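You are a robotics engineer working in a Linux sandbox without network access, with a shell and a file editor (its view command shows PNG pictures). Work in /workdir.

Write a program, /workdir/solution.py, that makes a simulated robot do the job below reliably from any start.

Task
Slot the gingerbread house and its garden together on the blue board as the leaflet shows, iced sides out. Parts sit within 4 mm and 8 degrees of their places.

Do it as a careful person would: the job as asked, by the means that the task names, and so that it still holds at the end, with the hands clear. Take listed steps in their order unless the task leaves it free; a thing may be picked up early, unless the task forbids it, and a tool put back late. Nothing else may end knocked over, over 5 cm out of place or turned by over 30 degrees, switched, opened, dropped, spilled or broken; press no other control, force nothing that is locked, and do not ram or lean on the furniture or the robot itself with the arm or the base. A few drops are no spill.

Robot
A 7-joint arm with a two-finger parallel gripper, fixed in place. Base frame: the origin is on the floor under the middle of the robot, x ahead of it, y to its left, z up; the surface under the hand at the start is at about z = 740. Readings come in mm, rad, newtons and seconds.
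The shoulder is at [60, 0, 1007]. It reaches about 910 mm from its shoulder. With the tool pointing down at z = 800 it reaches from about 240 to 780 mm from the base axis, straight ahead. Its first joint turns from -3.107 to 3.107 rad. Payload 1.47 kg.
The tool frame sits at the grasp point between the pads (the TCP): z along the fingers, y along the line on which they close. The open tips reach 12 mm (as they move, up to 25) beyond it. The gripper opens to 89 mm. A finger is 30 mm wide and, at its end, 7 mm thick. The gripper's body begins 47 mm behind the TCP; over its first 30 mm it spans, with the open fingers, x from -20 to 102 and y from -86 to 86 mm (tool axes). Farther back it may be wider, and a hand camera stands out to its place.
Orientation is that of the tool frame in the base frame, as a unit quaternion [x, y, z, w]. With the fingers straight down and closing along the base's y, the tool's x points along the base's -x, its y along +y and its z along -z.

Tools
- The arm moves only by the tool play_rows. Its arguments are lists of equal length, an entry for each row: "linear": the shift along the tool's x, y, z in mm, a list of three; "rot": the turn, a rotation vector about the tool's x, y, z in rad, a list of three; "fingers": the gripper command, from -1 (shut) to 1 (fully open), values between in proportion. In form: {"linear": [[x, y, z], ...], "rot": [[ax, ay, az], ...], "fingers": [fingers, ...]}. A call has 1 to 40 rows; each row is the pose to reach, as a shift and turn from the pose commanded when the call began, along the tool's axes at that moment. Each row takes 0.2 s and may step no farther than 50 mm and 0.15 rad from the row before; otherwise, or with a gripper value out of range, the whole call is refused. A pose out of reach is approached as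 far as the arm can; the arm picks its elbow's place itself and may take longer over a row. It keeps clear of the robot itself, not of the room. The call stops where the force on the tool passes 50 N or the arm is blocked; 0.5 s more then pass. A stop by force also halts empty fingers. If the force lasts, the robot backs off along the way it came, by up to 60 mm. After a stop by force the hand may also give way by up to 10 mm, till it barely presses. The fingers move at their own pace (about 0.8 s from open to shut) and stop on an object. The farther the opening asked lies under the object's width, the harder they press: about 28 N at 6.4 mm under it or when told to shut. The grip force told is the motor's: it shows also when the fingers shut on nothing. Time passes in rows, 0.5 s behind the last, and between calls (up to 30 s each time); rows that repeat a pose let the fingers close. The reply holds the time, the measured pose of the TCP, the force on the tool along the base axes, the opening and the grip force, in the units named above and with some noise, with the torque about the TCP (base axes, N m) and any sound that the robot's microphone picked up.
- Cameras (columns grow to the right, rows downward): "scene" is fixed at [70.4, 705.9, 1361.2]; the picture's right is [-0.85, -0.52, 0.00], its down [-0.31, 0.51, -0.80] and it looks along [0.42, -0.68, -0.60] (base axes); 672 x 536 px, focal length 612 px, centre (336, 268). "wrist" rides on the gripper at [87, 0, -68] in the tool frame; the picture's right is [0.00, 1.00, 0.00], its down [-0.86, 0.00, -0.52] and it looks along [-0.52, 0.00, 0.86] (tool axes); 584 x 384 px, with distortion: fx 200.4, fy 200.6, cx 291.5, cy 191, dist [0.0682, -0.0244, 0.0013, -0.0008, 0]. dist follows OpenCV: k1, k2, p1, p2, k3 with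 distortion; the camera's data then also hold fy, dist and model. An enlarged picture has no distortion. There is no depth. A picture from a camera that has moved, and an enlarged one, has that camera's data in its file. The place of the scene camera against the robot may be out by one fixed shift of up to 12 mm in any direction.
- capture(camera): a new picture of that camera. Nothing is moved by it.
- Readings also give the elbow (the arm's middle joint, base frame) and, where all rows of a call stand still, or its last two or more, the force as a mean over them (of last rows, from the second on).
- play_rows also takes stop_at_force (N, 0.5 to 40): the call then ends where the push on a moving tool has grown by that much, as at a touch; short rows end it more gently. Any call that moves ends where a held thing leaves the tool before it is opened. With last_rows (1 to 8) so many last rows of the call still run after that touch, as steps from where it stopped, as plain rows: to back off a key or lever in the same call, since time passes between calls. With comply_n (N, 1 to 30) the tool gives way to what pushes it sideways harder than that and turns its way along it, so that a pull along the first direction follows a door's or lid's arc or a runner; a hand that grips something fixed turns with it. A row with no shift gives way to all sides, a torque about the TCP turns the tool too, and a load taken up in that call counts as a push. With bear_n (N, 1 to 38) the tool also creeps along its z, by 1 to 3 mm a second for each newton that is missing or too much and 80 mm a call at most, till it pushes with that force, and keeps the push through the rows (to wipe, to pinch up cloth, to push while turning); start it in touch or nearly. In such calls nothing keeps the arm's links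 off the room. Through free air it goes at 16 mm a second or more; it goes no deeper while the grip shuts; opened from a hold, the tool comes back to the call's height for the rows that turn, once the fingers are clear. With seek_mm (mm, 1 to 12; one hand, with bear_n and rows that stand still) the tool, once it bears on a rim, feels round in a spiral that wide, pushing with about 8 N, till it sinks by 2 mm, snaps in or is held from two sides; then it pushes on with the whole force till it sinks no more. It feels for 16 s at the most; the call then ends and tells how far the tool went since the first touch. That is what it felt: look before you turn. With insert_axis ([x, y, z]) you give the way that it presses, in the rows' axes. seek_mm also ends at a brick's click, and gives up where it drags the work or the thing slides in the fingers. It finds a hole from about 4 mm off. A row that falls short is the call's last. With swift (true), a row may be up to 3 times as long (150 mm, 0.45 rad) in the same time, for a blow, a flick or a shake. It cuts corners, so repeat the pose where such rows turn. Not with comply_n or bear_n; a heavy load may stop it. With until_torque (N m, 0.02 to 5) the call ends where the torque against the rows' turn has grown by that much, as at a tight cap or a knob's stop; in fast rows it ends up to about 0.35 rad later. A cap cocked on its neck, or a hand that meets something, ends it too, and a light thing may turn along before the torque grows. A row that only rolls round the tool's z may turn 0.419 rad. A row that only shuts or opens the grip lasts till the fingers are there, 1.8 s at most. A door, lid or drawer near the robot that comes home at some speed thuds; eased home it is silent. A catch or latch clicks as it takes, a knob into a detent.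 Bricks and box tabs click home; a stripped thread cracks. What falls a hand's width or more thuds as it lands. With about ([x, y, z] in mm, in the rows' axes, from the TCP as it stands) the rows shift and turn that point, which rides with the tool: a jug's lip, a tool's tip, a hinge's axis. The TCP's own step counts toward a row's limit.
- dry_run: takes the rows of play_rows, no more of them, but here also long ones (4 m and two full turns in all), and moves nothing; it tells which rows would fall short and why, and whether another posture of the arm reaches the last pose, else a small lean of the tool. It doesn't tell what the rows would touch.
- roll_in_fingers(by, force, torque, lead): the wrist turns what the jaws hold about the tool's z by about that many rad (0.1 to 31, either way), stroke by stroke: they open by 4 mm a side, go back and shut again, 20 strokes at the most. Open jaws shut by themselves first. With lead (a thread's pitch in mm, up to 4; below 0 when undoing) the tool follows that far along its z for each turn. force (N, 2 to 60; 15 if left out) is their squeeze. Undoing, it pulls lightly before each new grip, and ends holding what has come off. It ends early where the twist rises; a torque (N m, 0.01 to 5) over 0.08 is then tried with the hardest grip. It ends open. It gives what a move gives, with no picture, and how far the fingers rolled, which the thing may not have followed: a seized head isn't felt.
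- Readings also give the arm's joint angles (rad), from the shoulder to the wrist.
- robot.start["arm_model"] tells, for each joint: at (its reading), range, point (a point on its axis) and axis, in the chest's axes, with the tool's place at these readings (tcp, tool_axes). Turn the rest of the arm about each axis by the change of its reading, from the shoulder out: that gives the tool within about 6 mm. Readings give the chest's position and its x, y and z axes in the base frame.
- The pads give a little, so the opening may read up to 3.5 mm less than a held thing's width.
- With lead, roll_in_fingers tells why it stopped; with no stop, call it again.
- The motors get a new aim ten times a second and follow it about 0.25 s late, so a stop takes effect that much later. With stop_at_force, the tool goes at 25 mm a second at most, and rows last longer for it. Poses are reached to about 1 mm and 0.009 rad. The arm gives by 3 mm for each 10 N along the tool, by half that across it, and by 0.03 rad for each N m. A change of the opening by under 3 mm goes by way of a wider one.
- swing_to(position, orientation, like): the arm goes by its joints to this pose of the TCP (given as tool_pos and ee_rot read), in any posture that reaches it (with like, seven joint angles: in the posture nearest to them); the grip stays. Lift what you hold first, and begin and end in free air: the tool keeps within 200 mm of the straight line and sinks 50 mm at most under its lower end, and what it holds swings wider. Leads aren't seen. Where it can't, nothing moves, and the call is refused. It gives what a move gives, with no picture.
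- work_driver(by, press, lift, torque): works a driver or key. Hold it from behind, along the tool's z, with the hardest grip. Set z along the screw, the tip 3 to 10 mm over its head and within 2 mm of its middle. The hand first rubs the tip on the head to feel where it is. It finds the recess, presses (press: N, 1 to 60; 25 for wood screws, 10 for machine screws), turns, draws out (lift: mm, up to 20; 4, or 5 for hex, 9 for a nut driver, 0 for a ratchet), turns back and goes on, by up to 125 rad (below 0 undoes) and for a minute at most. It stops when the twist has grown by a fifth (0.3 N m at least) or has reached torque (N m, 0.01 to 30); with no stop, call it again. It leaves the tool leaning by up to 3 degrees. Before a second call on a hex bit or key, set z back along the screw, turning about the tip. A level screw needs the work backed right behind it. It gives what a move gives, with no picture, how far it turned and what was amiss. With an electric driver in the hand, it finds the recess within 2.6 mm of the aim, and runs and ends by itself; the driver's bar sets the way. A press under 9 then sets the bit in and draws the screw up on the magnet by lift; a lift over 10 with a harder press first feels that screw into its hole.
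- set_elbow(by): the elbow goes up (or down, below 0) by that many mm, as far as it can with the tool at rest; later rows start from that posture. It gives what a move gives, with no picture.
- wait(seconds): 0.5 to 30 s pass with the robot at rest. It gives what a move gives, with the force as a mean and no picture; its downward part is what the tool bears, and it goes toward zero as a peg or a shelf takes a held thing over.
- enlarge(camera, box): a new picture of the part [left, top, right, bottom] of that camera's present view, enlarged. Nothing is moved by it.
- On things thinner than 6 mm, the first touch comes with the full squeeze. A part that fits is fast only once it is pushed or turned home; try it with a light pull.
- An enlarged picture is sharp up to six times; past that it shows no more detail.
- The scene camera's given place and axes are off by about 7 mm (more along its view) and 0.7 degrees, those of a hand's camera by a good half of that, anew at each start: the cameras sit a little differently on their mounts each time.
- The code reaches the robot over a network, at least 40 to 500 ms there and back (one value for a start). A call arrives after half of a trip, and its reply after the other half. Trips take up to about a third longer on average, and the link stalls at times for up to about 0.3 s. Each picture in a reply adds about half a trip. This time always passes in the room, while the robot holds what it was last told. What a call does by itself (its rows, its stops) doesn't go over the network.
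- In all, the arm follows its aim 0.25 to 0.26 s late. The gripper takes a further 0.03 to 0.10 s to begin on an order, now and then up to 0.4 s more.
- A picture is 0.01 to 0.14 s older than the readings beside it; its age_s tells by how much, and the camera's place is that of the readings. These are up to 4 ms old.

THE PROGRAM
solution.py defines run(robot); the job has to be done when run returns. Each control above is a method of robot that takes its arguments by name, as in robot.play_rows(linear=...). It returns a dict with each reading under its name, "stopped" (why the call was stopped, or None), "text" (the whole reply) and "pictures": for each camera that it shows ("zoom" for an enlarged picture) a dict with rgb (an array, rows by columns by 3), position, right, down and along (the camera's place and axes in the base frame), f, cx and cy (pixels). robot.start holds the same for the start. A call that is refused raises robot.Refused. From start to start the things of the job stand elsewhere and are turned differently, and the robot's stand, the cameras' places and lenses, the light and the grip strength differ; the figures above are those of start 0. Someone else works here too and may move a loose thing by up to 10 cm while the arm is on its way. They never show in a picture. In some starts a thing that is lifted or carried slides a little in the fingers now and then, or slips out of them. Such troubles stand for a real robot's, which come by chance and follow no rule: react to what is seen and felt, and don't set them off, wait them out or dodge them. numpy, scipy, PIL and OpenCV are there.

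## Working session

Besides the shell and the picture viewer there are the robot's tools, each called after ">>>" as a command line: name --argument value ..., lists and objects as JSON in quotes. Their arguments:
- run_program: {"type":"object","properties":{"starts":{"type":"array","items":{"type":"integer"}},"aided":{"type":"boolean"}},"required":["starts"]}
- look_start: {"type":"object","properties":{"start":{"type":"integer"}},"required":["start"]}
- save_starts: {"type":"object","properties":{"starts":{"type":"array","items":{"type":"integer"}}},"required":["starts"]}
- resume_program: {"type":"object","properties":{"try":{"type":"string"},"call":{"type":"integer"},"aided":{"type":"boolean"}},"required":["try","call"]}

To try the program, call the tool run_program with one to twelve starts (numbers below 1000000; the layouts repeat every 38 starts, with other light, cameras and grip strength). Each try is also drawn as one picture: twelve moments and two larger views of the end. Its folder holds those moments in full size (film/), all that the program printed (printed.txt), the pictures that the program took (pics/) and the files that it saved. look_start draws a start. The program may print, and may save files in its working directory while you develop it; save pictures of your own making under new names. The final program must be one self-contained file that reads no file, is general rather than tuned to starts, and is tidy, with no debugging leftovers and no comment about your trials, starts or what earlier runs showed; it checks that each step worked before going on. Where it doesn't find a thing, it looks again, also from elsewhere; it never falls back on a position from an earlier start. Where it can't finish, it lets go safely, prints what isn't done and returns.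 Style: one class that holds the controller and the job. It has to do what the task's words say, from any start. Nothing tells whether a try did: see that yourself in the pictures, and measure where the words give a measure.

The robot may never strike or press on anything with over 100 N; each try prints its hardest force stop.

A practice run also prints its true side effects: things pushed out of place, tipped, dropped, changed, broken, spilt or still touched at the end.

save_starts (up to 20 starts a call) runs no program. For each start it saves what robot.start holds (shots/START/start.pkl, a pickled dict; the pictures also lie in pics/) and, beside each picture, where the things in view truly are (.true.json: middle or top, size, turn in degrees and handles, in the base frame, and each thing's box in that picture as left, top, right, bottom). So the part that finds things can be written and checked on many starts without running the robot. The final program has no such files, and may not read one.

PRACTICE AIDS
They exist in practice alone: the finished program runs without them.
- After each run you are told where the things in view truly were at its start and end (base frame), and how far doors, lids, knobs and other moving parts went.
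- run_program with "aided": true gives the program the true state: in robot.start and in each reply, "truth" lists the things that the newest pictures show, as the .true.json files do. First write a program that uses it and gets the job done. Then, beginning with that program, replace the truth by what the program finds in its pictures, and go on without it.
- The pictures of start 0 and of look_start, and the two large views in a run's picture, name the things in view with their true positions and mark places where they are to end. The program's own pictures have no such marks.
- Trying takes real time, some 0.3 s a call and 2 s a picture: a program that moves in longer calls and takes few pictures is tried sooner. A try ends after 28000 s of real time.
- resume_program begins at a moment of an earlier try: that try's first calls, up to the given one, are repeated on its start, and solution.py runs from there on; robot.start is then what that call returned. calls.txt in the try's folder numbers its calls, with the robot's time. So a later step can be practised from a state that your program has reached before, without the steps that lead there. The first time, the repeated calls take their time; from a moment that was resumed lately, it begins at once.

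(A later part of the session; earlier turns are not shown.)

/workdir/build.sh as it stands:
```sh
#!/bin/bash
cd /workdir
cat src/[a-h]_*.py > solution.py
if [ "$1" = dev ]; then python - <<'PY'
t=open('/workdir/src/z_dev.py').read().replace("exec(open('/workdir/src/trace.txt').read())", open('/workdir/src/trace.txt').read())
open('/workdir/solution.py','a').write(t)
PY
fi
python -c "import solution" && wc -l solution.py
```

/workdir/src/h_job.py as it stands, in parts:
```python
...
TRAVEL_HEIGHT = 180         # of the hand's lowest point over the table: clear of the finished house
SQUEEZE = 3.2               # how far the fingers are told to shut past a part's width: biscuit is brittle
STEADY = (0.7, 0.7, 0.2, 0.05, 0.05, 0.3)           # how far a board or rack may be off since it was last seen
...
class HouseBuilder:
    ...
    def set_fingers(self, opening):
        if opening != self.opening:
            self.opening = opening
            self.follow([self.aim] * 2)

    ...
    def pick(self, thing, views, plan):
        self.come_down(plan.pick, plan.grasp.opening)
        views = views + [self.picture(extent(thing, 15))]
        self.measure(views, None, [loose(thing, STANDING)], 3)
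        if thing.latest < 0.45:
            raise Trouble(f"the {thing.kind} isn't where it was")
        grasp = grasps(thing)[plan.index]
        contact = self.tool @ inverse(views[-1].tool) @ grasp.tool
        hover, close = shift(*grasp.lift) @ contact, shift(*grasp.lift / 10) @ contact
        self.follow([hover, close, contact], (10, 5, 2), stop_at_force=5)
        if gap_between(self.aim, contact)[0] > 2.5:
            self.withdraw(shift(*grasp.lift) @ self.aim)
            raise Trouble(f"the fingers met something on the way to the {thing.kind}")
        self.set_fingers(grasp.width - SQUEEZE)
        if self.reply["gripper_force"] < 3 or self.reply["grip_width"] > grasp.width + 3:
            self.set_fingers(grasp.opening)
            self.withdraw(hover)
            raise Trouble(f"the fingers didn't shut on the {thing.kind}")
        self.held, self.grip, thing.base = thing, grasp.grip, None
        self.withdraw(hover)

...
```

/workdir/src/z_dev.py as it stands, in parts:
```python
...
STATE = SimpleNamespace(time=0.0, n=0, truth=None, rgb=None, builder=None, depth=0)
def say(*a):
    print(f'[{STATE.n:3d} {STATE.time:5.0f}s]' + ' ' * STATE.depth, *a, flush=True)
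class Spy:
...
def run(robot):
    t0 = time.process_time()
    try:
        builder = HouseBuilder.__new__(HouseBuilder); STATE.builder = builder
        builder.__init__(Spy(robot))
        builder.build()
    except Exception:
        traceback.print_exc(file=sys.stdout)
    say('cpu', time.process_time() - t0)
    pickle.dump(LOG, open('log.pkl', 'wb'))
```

>>> run_program --starts '[1,2,3]' --aided true

```text
start 1: the program ran to its end; ended at 328 s after 184 calls; force stops 0; side effects: none; picture: runs/020_start1/film.png
truly, at the start (base frame, mm): house board middle [530.0, 8.0, 754.0], turned -99.0 degrees; gingerbread side wall middle [462.0, 245.0, 784.0], turned -90.0 degrees; gingerbread gable middle [579.0, 245.0, 800.0], turned -90.0 degrees; gingerbread roof panel middle [459.0, 457.0, 753.0], turned 40.0 degrees; striped lollipop middle [665.0, -384.0, 748.0], turned 26.0 degrees; gingerbread side wall middle [519.0, 245.0, 784.0], turned -90.0 degrees; gingerbread gable middle [640.0, 245.0, 800.0], turned -90.0 degrees; gingerbread roof panel middle [451.0, -457.0, 753.0], turned 96.0 degrees; striped lollipop middle [362.0, -176.0, 748.0], turned 38.0 degrees; chimney ridge middle [542.0, -267.0, 784.0], turned -95.0 degrees; biscuit door middle [489.0, -210.0, 775.0], turned -95.0 degrees; gingerbread fence middle [482.0, -292.0, 770.0], turned -95.0 degrees; short tree half middle [605.0, -232.0, 780.0], turned -95.0 degrees; tall tree half middle [598.0, -312.0, 792.0], turned -95.0 degrees; biscuit rack middle [552.0, 245.0, 751.0], turned -90.0 degrees
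truly, at the end (base frame, mm): house board middle [530.0, 8.0, 754.0], turned -99.0 degrees; gingerbread side wall middle [562.0, 74.0, 786.0], turned 172.0 degrees; gingerbread gable middle [517.0, 40.0, 802.0], turned -99.0 degrees; gingerbread roof panel middle [560.0, 172.0, 770.0], turned 71.0 degrees; striped lollipop middle [665.0, -384.0, 748.0], turned 26.0 degrees; gingerbread side wall middle [549.0, -5.0, 786.0], turned -8.0 degrees; gingerbread gable middle [595.0, 28.0, 802.0], turned 81.0 degrees; gingerbread roof panel middle [451.0, -457.0, 753.0], turned 96.0 degrees; striped lollipop middle [362.0, -176.0, 748.0], turned 38.0 degrees; chimney ridge middle [555.0, 33.0, 866.0], turned -9.0 degrees; biscuit door middle [508.0, 42.0, 777.0], turned -100.0 degrees; gingerbread fence middle [483.0, -293.0, 770.0], turned -95.0 degrees; short tree half middle [605.0, -232.0, 780.0], turned -95.0 degrees; tall tree half middle [599.0, -312.0, 792.0], turned -95.0 degrees; biscuit rack middle [552.0, 245.0, 751.0], turned -90.0 degrees; leaflet middle [844.0, -35.0, 873.0], turned -96.0 degrees
0, 0.0] T [0.02, -0.01, 0.02] w 21.2 0.0
[167   296s]  check 5 ridge
[168   298s]       follow {} True err [0.66 0.78 0.03] F [0.1, -0.3, -0.1] T [0.0, -0.03, 0.04] w 88.7 0.0
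[171   305s]       pic aim->read [ 0.13 -0.03 -0.07] aim->cam [-0.54 -0.29 -0.14] [-0.05  0.06 -0.22] w 88.7 f 362
[172   305s]       fit board moved [ 0.28  0.07 -0.04] [0.01 0.   0.03] sup 0.60/0.98 at [528.86   7.31 753.26]
[172   305s]       fit ridge moved [-1.28  0.55 -1.45] [-0.1  -0.35 -0.  ] sup 0.84/0.97 at [554.56  34.07 831.46]
[172   305s]       fit gable moved [-0.03 -0.17 -0.  ] [ 0.11 -0.12  0.07] sup 0.45/1.00 at [516.35  38.99 752.33]
[172   305s]       fit gable moved [-0.09  0.16 -0.01] [-0.27 -0.01 -0.06] sup 0.60/1.00 at [594.57  27.38 751.93]
[172   305s]       fit mount moved [-0.36  0.06 -0.  ] [-0.01 -0.03 -0.  ] sup 0.00/0.00 at [ 0.44 -3.12  1.54]
[172   305s]    misfit [2.06 0.37]
[172   305s] do_step 6
[172   305s]  inspect roof
[175   310s]       pic aim->read [ 0.34 -0.34 -0.45] aim->cam [ 0.18 -0.79 -0.39] [-0.09 -0.16  0.03] w 88.7 f 534
[175   310s]       fit roof moved [ 1.2   1.15 -1.84] [-0.01  0.3   0.15] sup 0.98/0.98 at [457.89 456.18 740.83]
[175   310s]  plan_step roof
[175   310s]    plan (np.float64(1.1), 'lean', np.float64(12.0), np.float64(23.0))
[175   310s]  pick roof
[177   314s]       follow {} True err [ 0.01 -0.4   0.01] F [0.8, -0.6, -0.1] T [0.03, 0.0, 0.02] w 32.8 0.1
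[180   317s]       pic aim->read [-0.79 -1.2   0.26] aim->cam [-1.04 -1.51  0.12] [ 0.08 -0.25  0.06] w 32.8 f 494
[180   317s]       fit roof moved [-0.01 -0.11 -0.05] [-0.04 -0.5   0.  ] sup 0.96/0.94 at [457.96 456.08 740.78]
[181   322s]       follow {'stop_at_force': 5} True err [ 0.2  -0.15 -0.26] F [0.3, 0.3, 0.8] T [-0.03, 0.01, -0.01] w 32.8 0.0
[182   323s]       follow {} True err [ 0.2  -0.05 -0.26] F [0.6, -0.3, 0.3] T [0.0, -0.02, 0.02] w 20.4 4.6
[183   326s]  slot_in 
[184   328s]       swing_to STOPPED: the held thing left the tool; the commanded pose is now the measured one | [562.4, 193.3, 963.5] [1.9, -3.3, 0.2] 17.8
[184   328s]       TEXT heard: thud
[184   328s]   !! slot_in Trouble('a swing was stopped: the held thing left the tool; the commanded pose is now the measured one')
[184   328s]  !! do_step Trouble('a swing was stopped: the held thing left the tool; the commanded pose is now the measured one')
Stopped: a swing was stopped: the held thing left the tool; the commanded pose is now the measured one
[184   328s] cpu 21.532415277000002

start 2: the program ran to its end; ended at 584 s after 360 calls; force stops 0; side effects: none; picture: runs/020_start2/film.png
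truly, at the start (base frame, mm): house board middle [476.0, -26.0, 754.0], turned -15.0 degrees; gingerbread side wall middle [474.0, 291.0, 784.0], turned -118.0 degrees; gingerbread gable middle [577.0, 236.0, 800.0], turned -118.0 degrees; gingerbread roof panel middle [592.0, 456.0, 753.0], turned -110.0 degrees; striped lollipop middle [694.0, 80.0, 748.0], turned -65.0 degrees; gingerbread side wall middle [524.0, 264.0, 784.0], turned -118.0 degrees; gingerbread gable middle [631.0, 207.0, 800.0], turned -118.0 degrees; gingerbread roof panel middle [518.0, -495.0, 753.0], turned -125.0 degrees; striped lollipop middle [373.0, -222.0, 748.0], turned -72.0 degrees; chimney ridge middle [540.0, -268.0, 784.0], turned -92.0 degrees; biscuit door middle [484.0, -213.0, 775.0], turned -92.0 degrees; gingerbread fence middle [482.0, -296.0, 770.0], turned -92.0 degrees; short tree half middle [601.0, -230.0, 780.0], turned -92.0 degrees; tall tree half middle [598.0, -310.0, 792.0], turned -92.0 degrees; biscuit rack middle [553.0, 248.0, 751.0], turned -118.0 degrees
truly, at the end (base frame, mm): house board middle [476.0, -26.0, 754.0], turned -15.0 degrees; gingerbread side wall middle [414.0, 14.0, 786.0], turned -105.0 degrees; gingerbread gable middle [443.0, -35.0, 802.0], turned -15.0 degrees; gingerbread roof panel middle [409.0, 16.0, 840.0], turned -15.0 degrees; striped lollipop middle [463.0, -93.0, 786.0], turned 153.0 degrees; gingerbread side wall middle [492.0, -7.0, 786.0], turned 75.0 degrees; gingerbread gable middle [464.0, 42.0, 802.0], turned 165.0 degrees; gingerbread roof panel middle [498.0, -8.0, 840.0], turned 165.0 degrees; striped lollipop middle [395.0, -75.0, 786.0], turned 134.0 degrees; chimney ridge middle [454.0, 4.0, 866.0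], turned 75.0 degrees; biscuit door middle [440.0, -45.0, 777.0], turned -16.0 degrees; gingerbread fence middle [532.0, -110.0, 772.0], turned -16.0 degrees; short tree half middle [568.0, -15.0, 782.0], turned 165.0 degrees; tall tree half middle [568.0, -14.0, 794.0], turned 75.0 degrees; biscuit rack middle [573.0, -269.0, 753.0], turned -92.0 degrees; leaflet middle [850.0, -8.0, 873.0], turned -91.0 degrees
546s]  inspect fence
[338   549s]       pic aim->read [0.06 0.85 0.44] aim->cam [-0.4   1.06  0.21] [ 0.    0.01 -0.1 ] w 89.0 f 831
[338   549s]       fit garden rack moved [-0.08  0.14 -0.19] [-0.   -0.01 -0.13] sup 0.90/0.90 at [ 572.36 -268.42  750.07]
[338   549s]       fit fence moved [-0.33 -0.77 -1.25] [-0.47 -0.14 -0.51] sup 0.96/0.96 at [ 480.66 -295.65  749.2 ]
[338   549s]  plan_step fence
[338   549s]    plan (np.float64(0.1), 'lean', np.float64(1.0), np.float64(0.0))
[338   549s]  pick fence
[340   554s]       follow {} True err [0.59 0.57 0.03] F [-1.4, -0.4, 0.3] T [0.01, -0.03, 0.05] w 20.6 0.1
[343   556s]       pic aim->read [1.69 1.17 0.31] aim->cam [0.96 1.28 0.26] [ 0.01 -0.03 -0.19] w 20.6 f 520
[343   556s]       fit fence moved [-0.19 -0.25  0.19] [-0.18  0.3   0.48] sup 0.79/0.67 at [ 480.42 -295.45  749.39]
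[344   560s]       follow {'stop_at_force': 5} True err [0.42 0.1  0.08] F [0.4, 0.4, -0.8] T [0.01, -0.01, 0.01] w 20.6 0.1
[345   562s]       follow {} True err [0.42 0.   0.28] F [0.8, -0.4, -0.1] T [0.01, 0.03, 0.0] w 7.2 8.6
[346   564s]  slot_in 
[348   569s]   line_up 
[350   570s]        pic aim->read [ 0.57 -0.97  0.13] aim->cam [ 0.14 -0.54  0.3 ] [-0.09 -0.21  0.11] w 6.8 f 262
[351   570s]        fit board moved [ 0.17 -0.33  0.12] [0.02 0.   0.02] sup 0.96/0.98 at [475.78 -25.88 752.59]
[351   570s]        fit fence moved [ 0.93 -0.13  0.45] [-0.05 -0.65 -0.04] sup 1.00/1.00 at [ 532.5  -110.15  779.11]
[351   570s]        fit mount moved [ 0.1  -0.07 -0.1 ] [ 0.01  0.   -0.  ] sup 0.00/0.00 at [-2.6   1.55  5.29]
[353   575s]       follow {'stop_at_force': 10} True err [-0.03 -0.47  0.95] F [0.7, 0.5, 0.2] T [0.04, -0.02, -0.05] w 6.8 8.8
[353   575s]   let_go 21
[354   576s]        follow {} True err [-0.43 -0.07  1.05] F [-0.6, 0.1, -0.1] T [0.01, 0.0, 0.01] w 20.5 0.0
[355   578s]  check 12 fence
[356   580s]       follow {} True err [-0.17  0.65  0.84] F [0.1, 0.0, 0.7] T [-0.02, -0.02, 0.0] w 88.7 0.1
[359   584s]       pic aim->read [-0.09 -0.39  0.47] aim->cam [-0.38 -0.21  0.57] [-0.16 -0.01  0.06] w 88.7 f 513
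[360   584s]       fit board moved [-0.12  0.15  0.01] [-0.   -0.01 -0.01] sup 0.96/0.95 at [475.7  -25.7  752.61]
[360   584s]       fit fence moved [-1.44  0.83 -0.45] [1.22 0.62 0.28] sup 0.96/0.97 at [ 531.2  -109.28  751.79]
[360   584s]       fit mount moved [-0.07 -0.03  0.11] [-0.  0.  0.] sup 0.00/0.00 at [-2.67  1.52  5.4 ]
[360   584s]    misfit [0.91 1.38]
[360   584s] cpu 35.262117157

start 3: the program ran to its end; ended at 345 s after 183 calls; force stops 0; side effects: none; picture: runs/020_start3/film.png
truly, at the start (base frame, mm): house board middle [528.0, -48.0, 754.0], turned 17.0 degrees; gingerbread side wall middle [448.0, 182.0, 784.0], turned -87.0 degrees; gingerbread gable middle [565.0, 188.0, 800.0], turned -87.0 degrees; gingerbread roof panel middle [800.0, 307.0, 753.0], turned 87.0 degrees; striped lollipop middle [707.0, -505.0, 748.0], turned -148.0 degrees; gingerbread side wall middle [505.0, 185.0, 784.0], turned -87.0 degrees; gingerbread gable middle [626.0, 191.0, 800.0], turned -87.0 degrees; gingerbread roof panel middle [496.0, -525.0, 753.0], turned 46.0 degrees; striped lollipop middle [788.0, -170.0, 748.0], turned -122.0 degrees; chimney ridge middle [540.0, -285.0, 784.0], turned -102.0 degrees; biscuit door middle [495.0, -221.0, 775.0], turned -102.0 degrees; gingerbread fence middle [478.0, -302.0, 770.0], turned -102.0 degrees; short tree half middle [607.0, -258.0, 780.0], turned -102.0 degrees; tall tree half middle [590.0, -337.0, 792.0], turned -102.0 degrees; biscuit rack middle [538.0, 187.0, 751.0], turned -87.0 degrees
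truly, at the end (base frame, mm): house board middle [528.0, -48.0, 754.0], turned 17.0 degrees; gingerbread side wall middle [455.0, -46.0, 786.0], turned -73.0 degrees; gingerbread gable middle [505.0, -73.0, 802.0], turned 17.0 degrees; gingerbread roof panel middle [797.0, 306.0, 753.0], turned 90.0 degrees; striped lollipop middle [707.0, -505.0, 748.0], turned -148.0 degrees; gingerbread side wall middle [531.0, -23.0, 786.0], turned 107.0 degrees; gingerbread gable middle [482.0, 3.0, 802.0], turned -163.0 degrees; striped lollipop middle [788.0, -170.0, 748.0], turned -122.0 degrees; chimney ridge middle [493.0, -34.0, 866.0], turned 107.0 degrees; gingerbread fence middle [479.0, -303.0, 770.0], turned -102.0 degrees; biscuit rack middle [538.0, 187.0, 751.0], turned -87.0 degrees; leaflet middle [959.0, -7.0, 873.0], turned -91.0 degrees
[-0.03, -0.03, -0.03] w 21.3 0.0
[167   318s]  check 5 ridge
[168   320s]       follow {} True err [0.15 0.74 1.5 ] F [-0.5, 0.0, -0.2] T [0.01, 0.0, -0.01] w 88.7 0.1
[171   324s]       pic aim->read [-0.06 -0.17 -0.06] aim->cam [-0.19 -0.57 -0.11] [-0.06  0.15  0.09] w 88.7 f 371
[172   324s]       fit board moved [-0.15  0.12  0.07] [ 0.   -0.01  0.01] sup 0.98/0.97 at [527.94 -47.93 752.37]
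[172   324s]       fit ridge moved [-0.15  0.81 -0.25] [ 0.09 -0.41  0.03] sup 0.91/0.88 at [492.79 -34.58 831.73]
[172   324s]       fit gable moved [ 0.37  0.09 -0.04] [ 0.02  0.01 -0.16] sup 0.97/0.90 at [504.65 -73.41 752.05]
[172   324s]       fit gable moved [-0.01  0.06  0.05] [-0.07 -0.    0.09] sup 0.96/0.92 at [481.52   3.49 751.21]
[172   324s]       fit mount moved [ 0.06  0.04 -0.12] [0. 0. 0.] sup 0.00/0.00 at [  4.15  13.58 -13.2 ]
[172   324s]    misfit [1.05 0.25]
[172   324s] do_step 6
[172   324s]  inspect roof
[175   329s]       pic aim->read [-0.13  0.1  -0.33] aim->cam [ 0.03 -0.57 -0.11] [-0.11 -0.21  0.13] w 88.7 f 606
[175   329s]       fit roof moved [-0.63  1.8  -2.17] [ 0.01 -0.06  0.09] sup 0.96/0.96 at [799.62 305.9  740.11]
[175   329s]  plan_step roof
[175   329s]    plan (np.float64(3.1), 'lean', np.float64(35.0), np.float64(17.0))
[175   329s]  pick roof
[177   334s]       follow {} True err [-0.25 -0.09 -0.14] F [0.1, 0.5, 0.0] T [-0.01, -0.04, 0.01] w 33.3 0.0
[180   337s]       pic aim->read [ 0.75 -0.19  0.34] aim->cam [ 0.73 -0.39  0.32] [-0.02  0.09  0.26] w 33.3 f 343
[180   337s]       fit roof moved [-0.05  0.05 -0.3 ] [ 0.02  0.03 -0.01] sup 0.98/0.99 at [799.67 305.95 739.81]
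[181   341s]       follow {'stop_at_force': 5} True err [-0.51 -0.62  0.22] F [-0.3, -0.5, -0.3] T [0.02, -0.02, -0.02] w 33.3 0.1
[182   342s]       follow {} True err [-0.61 -0.52  0.22] F [-0.9, 0.1, 0.7] T [-0.03, -0.04, 0.0] w 19.9 5.8
[183   345s]       play_rows STOPPED: stopped in row 10: the held thing left the tool; the commanded pose is now the measured one | [798.3, 303.1, 954.9] [0.4, -0.4, 0.1] 17.2
[183   345s]   !! pick Trouble('a move was stopped: stopped in row 10: the held thing left the tool; the commanded pose is now the measured one')
[183   345s]  !! do_step Trouble('a move was stopped: stopped in row 10: the held thing left the tool; the commanded pose is now the measured one')
Stopped: a move was stopped: stopped in row 10: the held thing left the tool; the commanded pose is now the measured one
[183   345s] cpu 22.533172544
```

```bash
cd /workdir; for s in 1 2 3; do echo == $s; grep -E "follow \{\}.* w (6|7|19|20|21|22|29|30)\.. [0-9]+\.[0-9]$" runs/020_start$s/printed.txt | awk '$NF>2 {printf "%s:%s ", $(NF-1), $NF}'; echo; grep -cE "line_up" runs/020_start$s/printed.txt; grep -E "misfit" runs/020_start$s/printed.txt | awk '{printf "%s %s %s ", $4,$5,$6}'; echo; done; cat runs/020_start3/printed.txt | grep -E "follow.*w 19" 
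```

```text
== 1
6.8:24.5 6.9:24.5 7.2:24.4 7.2:25.0 30.1:8.3 6.6:24.4 20.4:4.6 
6
misfit [1.23 0.25] misfit [1.13 0.16] misfit [1.94 0.4 [1.79 0.52]  [1.73 1.28]  [2.06 0.37]  
== 2
6.9:8.5 7.3:6.7 7.3:24.4 7.2:8.7 30.3:7.7 6.9:24.5 20.6:6.5 20.3:6.9 7.1:9.1 7.3:7.0 22.8:8.0 22.5:5.0 7.2:8.6 
14
misfit [0.78 0.41] misfit [0.16 0.38] misfit [1.1 0.43] [0.78 0.24]  [1.11 0.39]  [1.43 0.27]  [1.56 0.3 ] [1.35 0.46]  [0.98 0.85]  [0.99 0.56]  [0.88 0.9 ] [4.09 3.47]  [0.91 1.38]  
== 3
7.3:9.6 7.2:23.6 7.2:11.5 6.9:24.4 29.9:10.8 7.0:25.2 19.9:5.8 
6
misfit [1.2 0.16] misfit [0.61 0.42] misfit [1.19 0.39] [1.71 0.67]  [1.25 1.15]  [1.05 0.25]  
[182   342s]       follow {} True err [-0.61 -0.52  0.22] F [-0.9, 0.1, 0.7] T [-0.03, -0.04, 0.0] w 19.9 5.8
```

View /workdir/runs/020_start2/film.png

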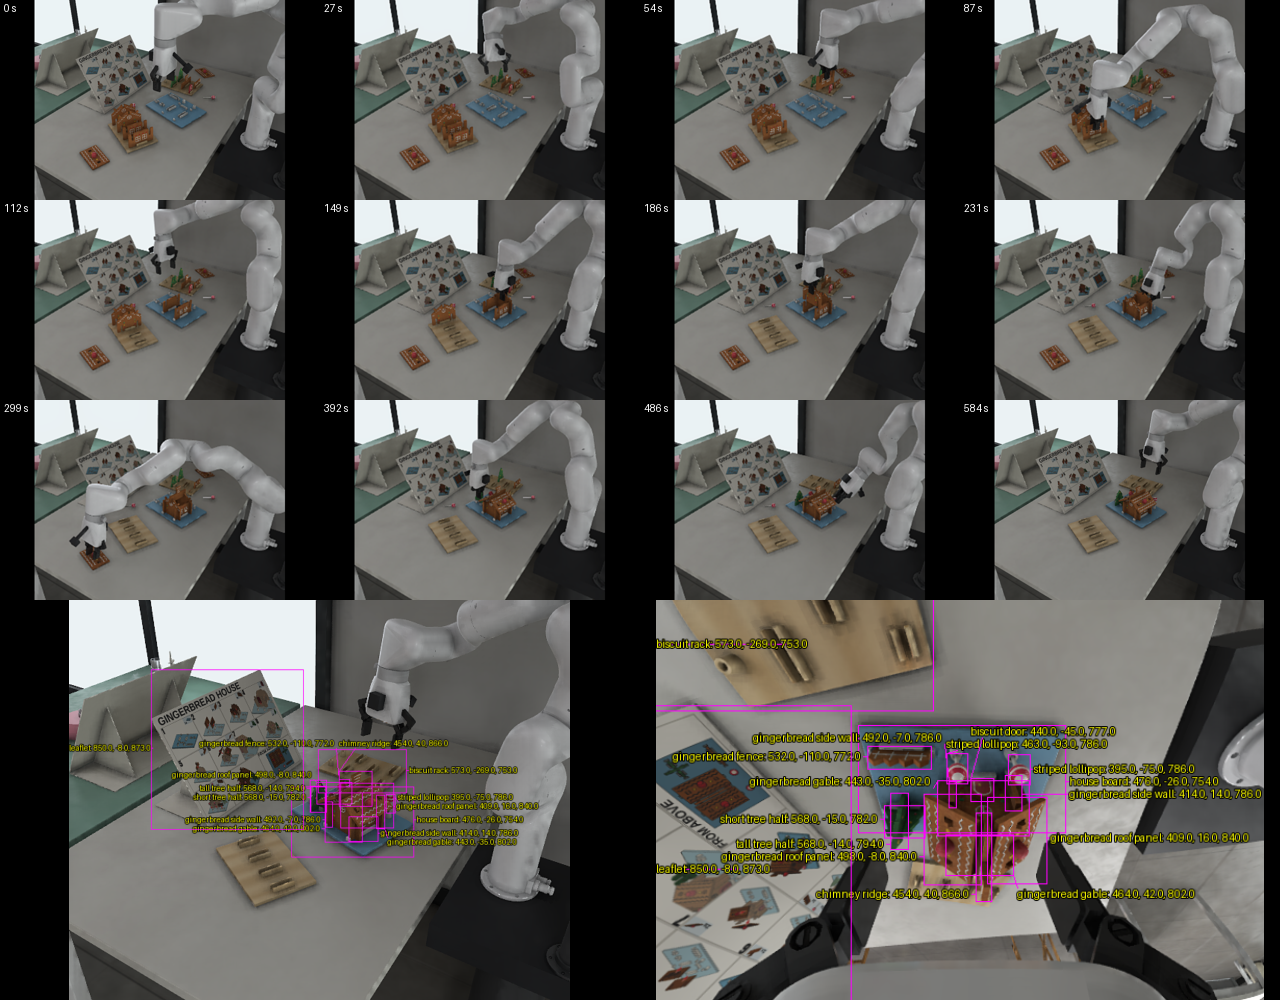

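```bash
cd /workdir; grep -E "follow \{\}.* w 22\.[58] " runs/020_start2/printed.txt | cut -c1-30; cat > solution.py <<'EOF'
def run(robot):
    def f(w):
        r = robot.play_rows(linear=[[0,0,0]]*2, rot=[[0,0,0]]*2, fingers=[2*w/89-1]*2)
        if w < 24: print(w, r['grip_width'], r['gripper_force'], r['ft_force'], r['stopped'], 'crash' in r['text'], r['time'])
        return r
    for w in (17,16,15,14,13,12,0):
        f(30)
        if 'crash' in f(w)['text']: return
    r = robot.roll_in_fingers(by=0.1, force=60)
    print(r['text'][-200:])
EOF
```

```text
[285   471s]       follow {} T
[313   518s]       follow {} T
```

>>> resume_program --try "020_start1" --call 181 --aided true

```text
start 1: the program ran to its end; ended at 346 s after 15 calls; force stops 0; side effects: none; picture: runs/021_start1/film.png
truly, at the start (base frame, mm): house board middle [530.0, 8.0, 754.0], turned -99.0 degrees; gingerbread side wall middle [462.0, 245.0, 784.0], turned -90.0 degrees; gingerbread gable middle [579.0, 245.0, 800.0], turned -90.0 degrees; gingerbread roof panel middle [459.0, 457.0, 753.0], turned 40.0 degrees; striped lollipop middle [665.0, -384.0, 748.0], turned 26.0 degrees; gingerbread side wall middle [519.0, 245.0, 784.0], turned -90.0 degrees; gingerbread gable middle [640.0, 245.0, 800.0], turned -90.0 degrees; gingerbread roof panel middle [451.0, -457.0, 753.0], turned 96.0 degrees; striped lollipop middle [362.0, -176.0, 748.0], turned 38.0 degrees; chimney ridge middle [542.0, -267.0, 784.0], turned -95.0 degrees; biscuit door middle [489.0, -210.0, 775.0], turned -95.0 degrees; gingerbread fence middle [482.0, -292.0, 770.0], turned -95.0 degrees; short tree half middle [605.0, -232.0, 780.0], turned -95.0 degrees; tall tree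 half middle [598.0, -312.0, 792.0], turned -95.0 degrees; biscuit rack middle [552.0, 245.0, 751.0], turned -90.0 degrees
truly, at the end (base frame, mm): house board middle [530.0, 8.0, 754.0], turned -99.0 degrees; gingerbread side wall middle [562.0, 74.0, 786.0], turned 172.0 degrees; gingerbread gable middle [517.0, 40.0, 802.0], turned -99.0 degrees; gingerbread roof panel middle [458.0, 457.0, 753.0], turned 34.0 degrees; striped lollipop middle [665.0, -384.0, 748.0], turned 26.0 degrees; gingerbread side wall middle [549.0, -5.0, 786.0], turned -8.0 degrees; gingerbread gable middle [595.0, 28.0, 802.0], turned 81.0 degrees; gingerbread roof panel middle [451.0, -457.0, 753.0], turned 96.0 degrees; striped lollipop middle [362.0, -176.0, 748.0], turned 38.0 degrees; chimney ridge middle [555.0, 33.0, 866.0], turned -9.0 degrees; biscuit door middle [508.0, 42.0, 777.0], turned -100.0 degrees; gingerbread fence middle [483.0, -293.0, 770.0], turned -95.0 degrees; short tree half middle [605.0, -232.0, 780.0], turned -95.0 degrees; tall tree half middle [599.0, -312.0, 792.0], turned -95.0 degrees; biscuit rack middle [552.0, 245.0, 751.0], turned -90.0 degrees
17 20.8 7.9 [0.3, -0.1, 0.2] None False 324.0
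16 20.2 10.7 [-0.1, -0.6, -0.2] None False 326.6
15 20.5 16.1 [0.1, 0.1, 0.3] None False 329.5
14 20.3 16.9 [0.2, -0.3, 0.1] None False 332.6
13 20.4 21.8 [0.0, 0.1, 0.0] None False 335.3
12 20.6 27.5 [-0.8, -0.5, -0.8] None False 338.5
0 20.4 27.7 [-0.5, -0.8, 0.4] None False 341.1
 -0.052, 1.874, -0.03, 0.464, 0.297]
elbow: [190.5, 161.7, 1220.3]
chest position: [-0.1, -0.2, 1007.1]
chest axes: [[1.0, 0.0, 0.0], [0.0, 1.0, 0.0], [0.0, 0.0, 1.0]]
fingers rolled: 0.105
strokes: 1
```

```bash
cd /workdir; sed -i 's/for w in (17,16,15,14,13,12,0):/for w in (19,17,15,0):/; s/f(30)/f(32)/' solution.py
```

```text
(no output)
```

>>> resume_program --try "020_start2" --call 284 --aided true

```text
start 2: the program ran to its end; ended at 485 s after 9 calls; force stops 0; side effects: none; picture: runs/022_start2/film.png
truly, at the start (base frame, mm): house board middle [476.0, -26.0, 754.0], turned -15.0 degrees; gingerbread side wall middle [474.0, 291.0, 784.0], turned -118.0 degrees; gingerbread gable middle [577.0, 236.0, 800.0], turned -118.0 degrees; gingerbread roof panel middle [592.0, 456.0, 753.0], turned -110.0 degrees; striped lollipop middle [694.0, 80.0, 748.0], turned -65.0 degrees; gingerbread side wall middle [524.0, 264.0, 784.0], turned -118.0 degrees; gingerbread gable middle [631.0, 207.0, 800.0], turned -118.0 degrees; gingerbread roof panel middle [518.0, -495.0, 753.0], turned -125.0 degrees; striped lollipop middle [373.0, -222.0, 748.0], turned -72.0 degrees; chimney ridge middle [540.0, -268.0, 784.0], turned -92.0 degrees; biscuit door middle [484.0, -213.0, 775.0], turned -92.0 degrees; gingerbread fence middle [482.0, -296.0, 770.0], turned -92.0 degrees; short tree half middle [601.0, -230.0, 780.0], turned -92.0 degrees;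 tall tree half middle [598.0, -310.0, 792.0], turned -92.0 degrees; biscuit rack middle [553.0, 248.0, 751.0], turned -118.0 degrees
truly, at the end (base frame, mm): house board middle [476.0, -26.0, 754.0], turned -15.0 degrees; gingerbread side wall middle [414.0, 14.0, 786.0], turned -105.0 degrees; gingerbread gable middle [443.0, -35.0, 802.0], turned -15.0 degrees; gingerbread roof panel middle [409.0, 16.0, 840.0], turned -15.0 degrees; striped lollipop middle [694.0, 80.0, 748.0], turned -65.0 degrees; gingerbread side wall middle [492.0, -7.0, 786.0], turned 75.0 degrees; gingerbread gable middle [464.0, 42.0, 802.0], turned 165.0 degrees; gingerbread roof panel middle [498.0, -8.0, 840.0], turned 165.0 degrees; striped lollipop middle [373.0, -222.0, 748.0], turned -77.0 degrees; chimney ridge middle [454.0, 4.0, 866.0], turned 75.0 degrees; biscuit door middle [440.0, -45.0, 777.0], turned -16.0 degrees; gingerbread fence middle [482.0, -296.0, 770.0], turned -92.0 degrees; short tree half middle [568.0, -15.0, 782.0], turned 165.0 degrees; tall tree half middle [568.0, -14.0, 794.0], turned 75.0 degrees; biscuit rack middle [573.0, -269.0, 753.0], turned -92.0 degrees
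19 22.8 7.6 [0.0, 0.0, 0.8] None False 472.4
17 22.7 13.2 [-0.3, 0.3, 0.9] None False 474.8
15 22.7 17.4 [0.6, 0.2, -0.5] None False 478.1
0 23.1 28.2 [-1.1, 0.0, 0.3] None False 480.8
, -0.356, 2.663, 1.461, 0.693, -2.456]
elbow: [119.9, -59.4, 1291.1]
chest position: [0.0, 0.1, 1007.1]
chest axes: [[1.0, 0.0, 0.0], [0.0, 1.0, 0.0], [0.0, 0.0, 1.0]]
fingers rolled: 0.105
strokes: 1
```

```bash
cd /workdir; python - <<'EOF'
p='src/h_job.py'; s=open(p).read()
s=s.replace("self.set_fingers(grasp.width - SQUEEZE)","self.set_fingers(grasp.width - GENTLE if thing.kind == \"door\" else 0.0)")
s=s.replace("SQUEEZE = 3.2               # how far the fingers are told to shut past a part's width: biscuit is brittle","GENTLE = 3.6                # how far the fingers are told to shut past the width of the door, which is brittle")
open(p,'w').write(s)
p='src/z_dev.py'; s=open(p).read()
s=s.replace("""    print(f'[{STATE.n:3d} {STATE.time:5.0f}s]' + ' ' * STATE.depth, *a, flush=True)""","""    print(f'[{STATE.n:3d} {STATE.time:5.0f}s]' + ' ' * STATE.depth, *a, flush=True, file=TRACE)""")
s=s.replace("def say(*a):","TRACE = None\ndef say(*a):")
s=s.replace("    t0 = time.process_time()\n","    global TRACE\n    t0 = time.process_time(); TRACE = open('trace.txt', 'w')\n")
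open(p,'w').write(s)
EOF
./build.sh dev
```

```text
1484 solution.py
```

>>> run_program --starts '[1,3,4,5,6,7]' --aided true

```text
start 1: the program ran to its end; ended at 207 s after 121 calls; force stops 0; side effects: gh gable0 is still touched; picture: runs/023_start1/film.png
truly, at the start (base frame, mm): house board middle [530.0, 8.0, 754.0], turned -99.0 degrees; gingerbread side wall middle [462.0, 245.0, 784.0], turned -90.0 degrees; gingerbread gable middle [579.0, 245.0, 800.0], turned -90.0 degrees; gingerbread roof panel middle [459.0, 457.0, 753.0], turned 40.0 degrees; striped lollipop middle [665.0, -384.0, 748.0], turned 26.0 degrees; gingerbread side wall middle [519.0, 245.0, 784.0], turned -90.0 degrees; gingerbread gable middle [640.0, 245.0, 800.0], turned -90.0 degrees; gingerbread roof panel middle [451.0, -457.0, 753.0], turned 96.0 degrees; striped lollipop middle [362.0, -176.0, 748.0], turned 38.0 degrees; chimney ridge middle [542.0, -267.0, 784.0], turned -95.0 degrees; biscuit door middle [489.0, -210.0, 775.0], turned -95.0 degrees; gingerbread fence middle [482.0, -292.0, 770.0], turned -95.0 degrees; short tree half middle [605.0, -232.0, 780.0], turned -95.0 degrees; tall tree half middle [598.0, -312.0, 792.0], turned -95.0 degrees; biscuit rack middle [552.0, 245.0, 751.0], turned -90.0 degrees
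truly, at the end (base frame, mm): house board middle [530.0, 8.0, 754.0], turned -99.0 degrees; gingerbread side wall middle [561.0, 74.0, 786.0], turned 171.0 degrees; gingerbread gable middle [515.0, 39.0, 876.0], turned -100.0 degrees; gingerbread roof panel middle [459.0, 457.0, 753.0], turned 40.0 degrees; striped lollipop middle [665.0, -384.0, 748.0], turned 26.0 degrees; gingerbread side wall middle [544.0, -5.0, 792.0], turned -8.0 degrees; gingerbread gable middle [640.0, 245.0, 800.0], turned -90.0 degrees; gingerbread roof panel middle [451.0, -457.0, 753.0], turned 96.0 degrees; striped lollipop middle [362.0, -176.0, 748.0], turned 38.0 degrees; chimney ridge middle [542.0, -267.0, 784.0], turned -95.0 degrees; biscuit door middle [489.0, -210.0, 775.0], turned -95.0 degrees; gingerbread fence middle [482.0, -292.0, 770.0], turned -95.0 degrees; short tree half middle [605.0, -232.0, 780.0], turned -95.0 degrees; tall tree half middle [598.0, -312.0, 792.0], turned -95.0 degrees; biscuit rack middle [552.0, 245.0, 751.0], turned -90.0 degrees; leaflet middle [844.0, -35.0, 873.0], turned -96.0 degrees
Stopped: the gable wouldn't go in

start 3: the program ran to its end; ended at 211 s after 108 calls; force stops 0; side effects: none; picture: runs/023_start3/film.png
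truly, at the start (base frame, mm): house board middle [528.0, -48.0, 754.0], turned 17.0 degrees; gingerbread side wall middle [448.0, 182.0, 784.0], turned -87.0 degrees; gingerbread gable middle [565.0, 188.0, 800.0], turned -87.0 degrees; gingerbread roof panel middle [800.0, 307.0, 753.0], turned 87.0 degrees; striped lollipop middle [707.0, -505.0, 748.0], turned -148.0 degrees; gingerbread side wall middle [505.0, 185.0, 784.0], turned -87.0 degrees; gingerbread gable middle [626.0, 191.0, 800.0], turned -87.0 degrees; gingerbread roof panel middle [496.0, -525.0, 753.0], turned 46.0 degrees; striped lollipop middle [788.0, -170.0, 748.0], turned -122.0 degrees; chimney ridge middle [540.0, -285.0, 784.0], turned -102.0 degrees; biscuit door middle [495.0, -221.0, 775.0], turned -102.0 degrees; gingerbread fence middle [478.0, -302.0, 770.0], turned -102.0 degrees; short tree half middle [607.0, -258.0, 780.0], turned -102.0 degrees; tall tree half middle [590.0, -337.0, 792.0], turned -102.0 degrees; biscuit rack middle [538.0, 187.0, 751.0], turned -87.0 degrees
truly, at the end (base frame, mm): house board middle [528.0, -48.0, 754.0], turned 17.0 degrees; gingerbread side wall middle [454.0, -47.0, 786.0], turned -73.0 degrees; gingerbread gable middle [504.0, -74.0, 802.0], turned 17.0 degrees; gingerbread roof panel middle [800.0, 307.0, 753.0], turned 87.0 degrees; striped lollipop middle [707.0, -505.0, 748.0], turned -148.0 degrees; gingerbread side wall middle [531.0, -23.0, 786.0], turned 107.0 degrees; gingerbread gable middle [626.0, 189.0, 800.0], turned -87.0 degrees; striped lollipop middle [788.0, -170.0, 748.0], turned -122.0 degrees; chimney ridge middle [540.0, -285.0, 784.0], turned -102.0 degrees; biscuit door middle [495.0, -221.0, 775.0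], turned -102.0 degrees; gingerbread fence middle [478.0, -302.0, 770.0], turned -102.0 degrees; short tree half middle [607.0, -258.0, 780.0], turned -102.0 degrees; tall tree half middle [590.0, -337.0, 792.0], turned -102.0 degrees; biscuit rack middle [538.0, 187.0, 751.0], turned -87.0 degrees; leaflet middle [959.0, -7.0, 873.0], turned -91.0 degrees
Stopped: a move was stopped: stopped in row 9: the held thing left the tool; the commanded pose is now the measured one

start 4: the program ran to its end; ended at 240 s after 134 calls; force stops 0; side effects: gh door is still touched; picture: runs/023_start4/film.png
truly, at the start (base frame, mm): house board middle [540.0, -50.0, 754.0], turned -90.0 degrees; gingerbread side wall middle [474.0, 195.0, 784.0], turned -72.0 degrees; gingerbread gable middle [585.0, 231.0, 800.0], turned -72.0 degrees; gingerbread roof panel middle [366.0, 235.0, 753.0], turned 2.0 degrees; striped lollipop middle [393.0, -74.0, 748.0], turned -78.0 degrees; gingerbread side wall middle [528.0, 212.0, 784.0], turned -72.0 degrees; gingerbread gable middle [643.0, 250.0, 800.0], turned -72.0 degrees; gingerbread roof panel middle [522.0, -531.0, 753.0], turned 101.0 degrees; striped lollipop middle [685.0, -187.0, 748.0], turned 151.0 degrees; chimney ridge middle [521.0, -283.0, 784.0], turned -93.0 degrees; biscuit door middle [467.0, -227.0, 775.0], turned -93.0 degrees; gingerbread fence middle [462.0, -310.0, 770.0], turned -93.0 degrees; short tree half middle [583.0, -247.0, 780.0], turned -93.0 degrees; tall tree half middle [578.0, -327.0, 792.0], turned -93.0 degrees; biscuit rack middle [559.0, 222.0, 751.0], turned -72.0 degrees
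truly, at the end (base frame, mm): house board middle [540.0, -50.0, 754.0], turned -90.0 degrees; gingerbread side wall middle [562.0, 20.0, 786.0], turned 180.0 degrees; gingerbread gable middle [523.0, -19.0, 802.0], turned -90.0 degrees; gingerbread roof panel middle [366.0, 235.0, 753.0], turned 2.0 degrees; striped lollipop middle [393.0, -74.0, 748.0], turned -78.0 degrees; gingerbread side wall middle [563.0, -60.0, 786.0], turned 0.0 degrees; gingerbread gable middle [603.0, -20.0, 802.0], turned 90.0 degrees; gingerbread roof panel middle [522.0, -531.0, 753.0], turned 101.0 degrees; striped lollipop middle [685.0, -187.0, 748.0], turned 151.0 degrees; chimney ridge middle [521.0, -283.0, 784.0], turned -93.0 degrees; biscuit door middle [465.0, -227.0, 947.0], turned -93.0 degrees; gingerbread fence middle [462.0, -310.0, 770.0], turned -93.0 degrees; short tree half middle [583.0, -247.0, 780.0], turned -93.0 degrees; tall tree half middle [578.0, -327.0, 792.0], turned -93.0 degrees; biscuit rack middle [554.0, -285.0, 753.0], turned -93.0 degrees
Stopped: the arm found no way: it found no way there; nothing moved

start 5: the program ran to its end; ended at 246 s after 146 calls; force stops 0; side effects: gh gable1 is still touched; picture: runs/023_start5/film.png
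truly, at the start (base frame, mm): house board middle [477.0, -43.0, 754.0], turned 13.0 degrees; gingerbread side wall middle [442.0, 197.0, 784.0], turned -88.0 degrees; gingerbread gable middle [559.0, 200.0, 800.0], turned -88.0 degrees; gingerbread roof panel middle [647.0, 377.0, 753.0], turned -105.0 degrees; striped lollipop middle [643.0, -246.0, 748.0], turned -16.0 degrees; gingerbread side wall middle [499.0, 198.0, 784.0], turned -88.0 degrees; gingerbread gable middle [620.0, 202.0, 800.0], turned -88.0 degrees; gingerbread roof panel middle [521.0, -465.0, 753.0], turned 93.0 degrees; striped lollipop middle [633.0, -404.0, 748.0], turned 137.0 degrees; chimney ridge middle [477.0, -307.0, 784.0], turned -95.0 degrees; biscuit door middle [425.0, -249.0, 775.0], turned -95.0 degrees; gingerbread fence middle [418.0, -331.0, 770.0], turned -95.0 degrees; short tree half middle [541.0, -272.0, 780.0], turned -95.0 degrees; tall tree half middle [533.0, -352.0, 792.0], turned -95.0 degrees; biscuit rack middle [510.0, -310.0, 753.0], turned -95.0 degrees
truly, at the end (base frame, mm): house board middle [477.0, -43.0, 754.0], turned 13.0 degrees; gingerbread side wall middle [404.0, -38.0, 786.0], turned -77.0 degrees; gingerbread gable middle [452.0, -67.0, 802.0], turned 13.0 degrees; gingerbread roof panel middle [647.0, 377.0, 753.0], turned -105.0 degrees; striped lollipop middle [643.0, -246.0, 748.0], turned -16.0 degrees; gingerbread side wall middle [481.0, -20.0, 786.0], turned 103.0 degrees; gingerbread gable middle [435.0, 10.0, 860.0], turned -167.0 degrees; gingerbread roof panel middle [521.0, -465.0, 753.0], turned 93.0 degrees; chimney ridge middle [477.0, -307.0, 784.0], turned -95.0 degrees; biscuit door middle [425.0, -249.0, 775.0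], turned -95.0 degrees; gingerbread fence middle [418.0, -331.0, 770.0], turned -95.0 degrees; short tree half middle [541.0, -272.0, 780.0], turned -95.0 degrees; tall tree half middle [533.0, -352.0, 792.0], turned -95.0 degrees; biscuit rack middle [531.0, 199.0, 751.0], turned -88.0 degrees; biscuit rack middle [510.0, -310.0, 753.0], turned -95.0 degrees
Stopped: the gable wouldn't go in

start 6: the program ran to its end; ended at 141 s after 96 calls; force stops 0; side effects: gh wall1 is still touched; picture: runs/023_start6/film.png
truly, at the start (base frame, mm): house board middle [414.0, -79.0, 754.0], turned 15.0 degrees; gingerbread side wall middle [404.0, 166.0, 784.0], turned -87.0 degrees; gingerbread gable middle [521.0, 172.0, 800.0], turned -87.0 degrees; gingerbread roof panel middle [589.0, 338.0, 753.0], turned -101.0 degrees; striped lollipop middle [706.0, -381.0, 748.0], turned -145.0 degrees; gingerbread side wall middle [461.0, 169.0, 784.0], turned -87.0 degrees; gingerbread gable middle [582.0, 175.0, 800.0], turned -87.0 degrees; gingerbread roof panel middle [320.0, -396.0, 753.0], turned -72.0 degrees; striped lollipop middle [498.0, -405.0, 748.0], turned -95.0 degrees; chimney ridge middle [519.0, -295.0, 784.0], turned -90.0 degrees; biscuit door middle [462.0, -242.0, 775.0], turned -90.0 degrees; gingerbread fence middle [462.0, -325.0, 770.0], turned -90.0 degrees; short tree half middle [579.0, -255.0, 780.0], turned -90.0 degrees; tall tree half middle [579.0, -335.0, 792.0], turned -90.0 degrees; biscuit rack middle [552.0, -295.0, 753.0], turned -90.0 degrees
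truly, at the end (base frame, mm): house board middle [414.0, -79.0, 754.0], turned 15.0 degrees; gingerbread side wall middle [341.0, -75.0, 786.0], turned -75.0 degrees; gingerbread gable middle [521.0, 172.0, 800.0], turned -87.0 degrees; gingerbread roof panel middle [589.0, 338.0, 753.0], turned -101.0 degrees; striped lollipop middle [706.0, -381.0, 748.0], turned -145.0 degrees; gingerbread side wall middle [417.0, -52.0, 808.0], turned 105.0 degrees; gingerbread gable middle [582.0, 175.0, 800.0], turned -87.0 degrees; gingerbread roof panel middle [320.0, -396.0, 753.0], turned -72.0 degrees; chimney ridge middle [519.0, -295.0, 784.0], turned -90.0 degrees; biscuit door middle [462.0, -242.0, 775.0], turned -90.0 degrees; short tree half middle [579.0, -255.0, 780.0], turned -90.0 degrees; tall tree half middle [579.0, -335.0, 792.0], turned -90.0 degrees; biscuit rack middle [494.0, 171.0, 751.0], turned -87.0 degrees; biscuit rack middle [552.0, -295.0, 753.0], turned -90.0 degrees; leaflet middle [825.0, -77.0, 873.0], turned -103.0 degrees
Stopped: the wall wouldn't go in

start 7: the program ran to its end; ended at 566 s after 355 calls; force stops 0; side effects: none; picture: runs/023_start7/film.png
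truly, at the start (base frame, mm): house board middle [513.0, -26.0, 754.0], turned -4.0 degrees; gingerbread side wall middle [472.0, 209.0, 784.0], turned -103.0 degrees; gingerbread gable middle [587.0, 184.0, 800.0], turned -103.0 degrees; gingerbread roof panel middle [461.0, 450.0, 753.0], turned 6.0 degrees; striped lollipop middle [388.0, -246.0, 748.0], turned -171.0 degrees; gingerbread side wall middle [528.0, 197.0, 784.0], turned -103.0 degrees; gingerbread gable middle [646.0, 170.0, 800.0], turned -103.0 degrees; gingerbread roof panel middle [520.0, -440.0, 753.0], turned 83.0 degrees; striped lollipop middle [686.0, -244.0, 748.0], turned -96.0 degrees; chimney ridge middle [508.0, -248.0, 784.0], turned -87.0 degrees; biscuit door middle [448.0, -198.0, 775.0], turned -87.0 degrees; gingerbread fence middle [452.0, -281.0, 770.0], turned -87.0 degrees; short tree half middle [566.0, -205.0, 780.0], turned -87.0 degrees; tall tree half middle [570.0, -285.0, 792.0], turned -87.0 degrees; biscuit rack middle [560.0, 189.0, 751.0], turned -103.0 degrees
truly, at the end (base frame, mm): house board middle [513.0, -26.0, 754.0], turned -4.0 degrees; gingerbread side wall middle [445.0, 1.0, 786.0], turned -94.0 degrees; gingerbread gable middle [482.0, -41.0, 802.0], turned -4.0 degrees; gingerbread roof panel middle [439.0, 2.0, 840.0], turned -4.0 degrees; striped lollipop middle [442.0, -89.0, 786.0], turned -155.0 degrees; gingerbread side wall middle [525.0, -5.0, 786.0], turned 86.0 degrees; gingerbread gable middle [488.0, 39.0, 802.0], turned 176.0 degrees; gingerbread roof panel middle [531.0, -5.0, 840.0], turned -4.0 degrees; striped lollipop middle [515.0, -94.0, 786.0], turned -100.0 degrees; chimney ridge middle [485.0, 0.0, 866.0], turned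 86.0 degrees; biscuit door middle [481.0, -51.0, 777.0], turned -4.0 degrees; gingerbread fence middle [584.0, -97.0, 772.0], turned -4.0 degrees; short tree half middle [601.0, 3.0, 782.0], turned 176.0 degrees; tall tree half middle [600.0, 2.0, 794.0], turned 86.0 degrees; biscuit rack middle [542.0, -246.0, 753.0], turned -87.0 degrees; leaflet middle [831.0, 12.0, 873.0], turned -81.0 degrees
```

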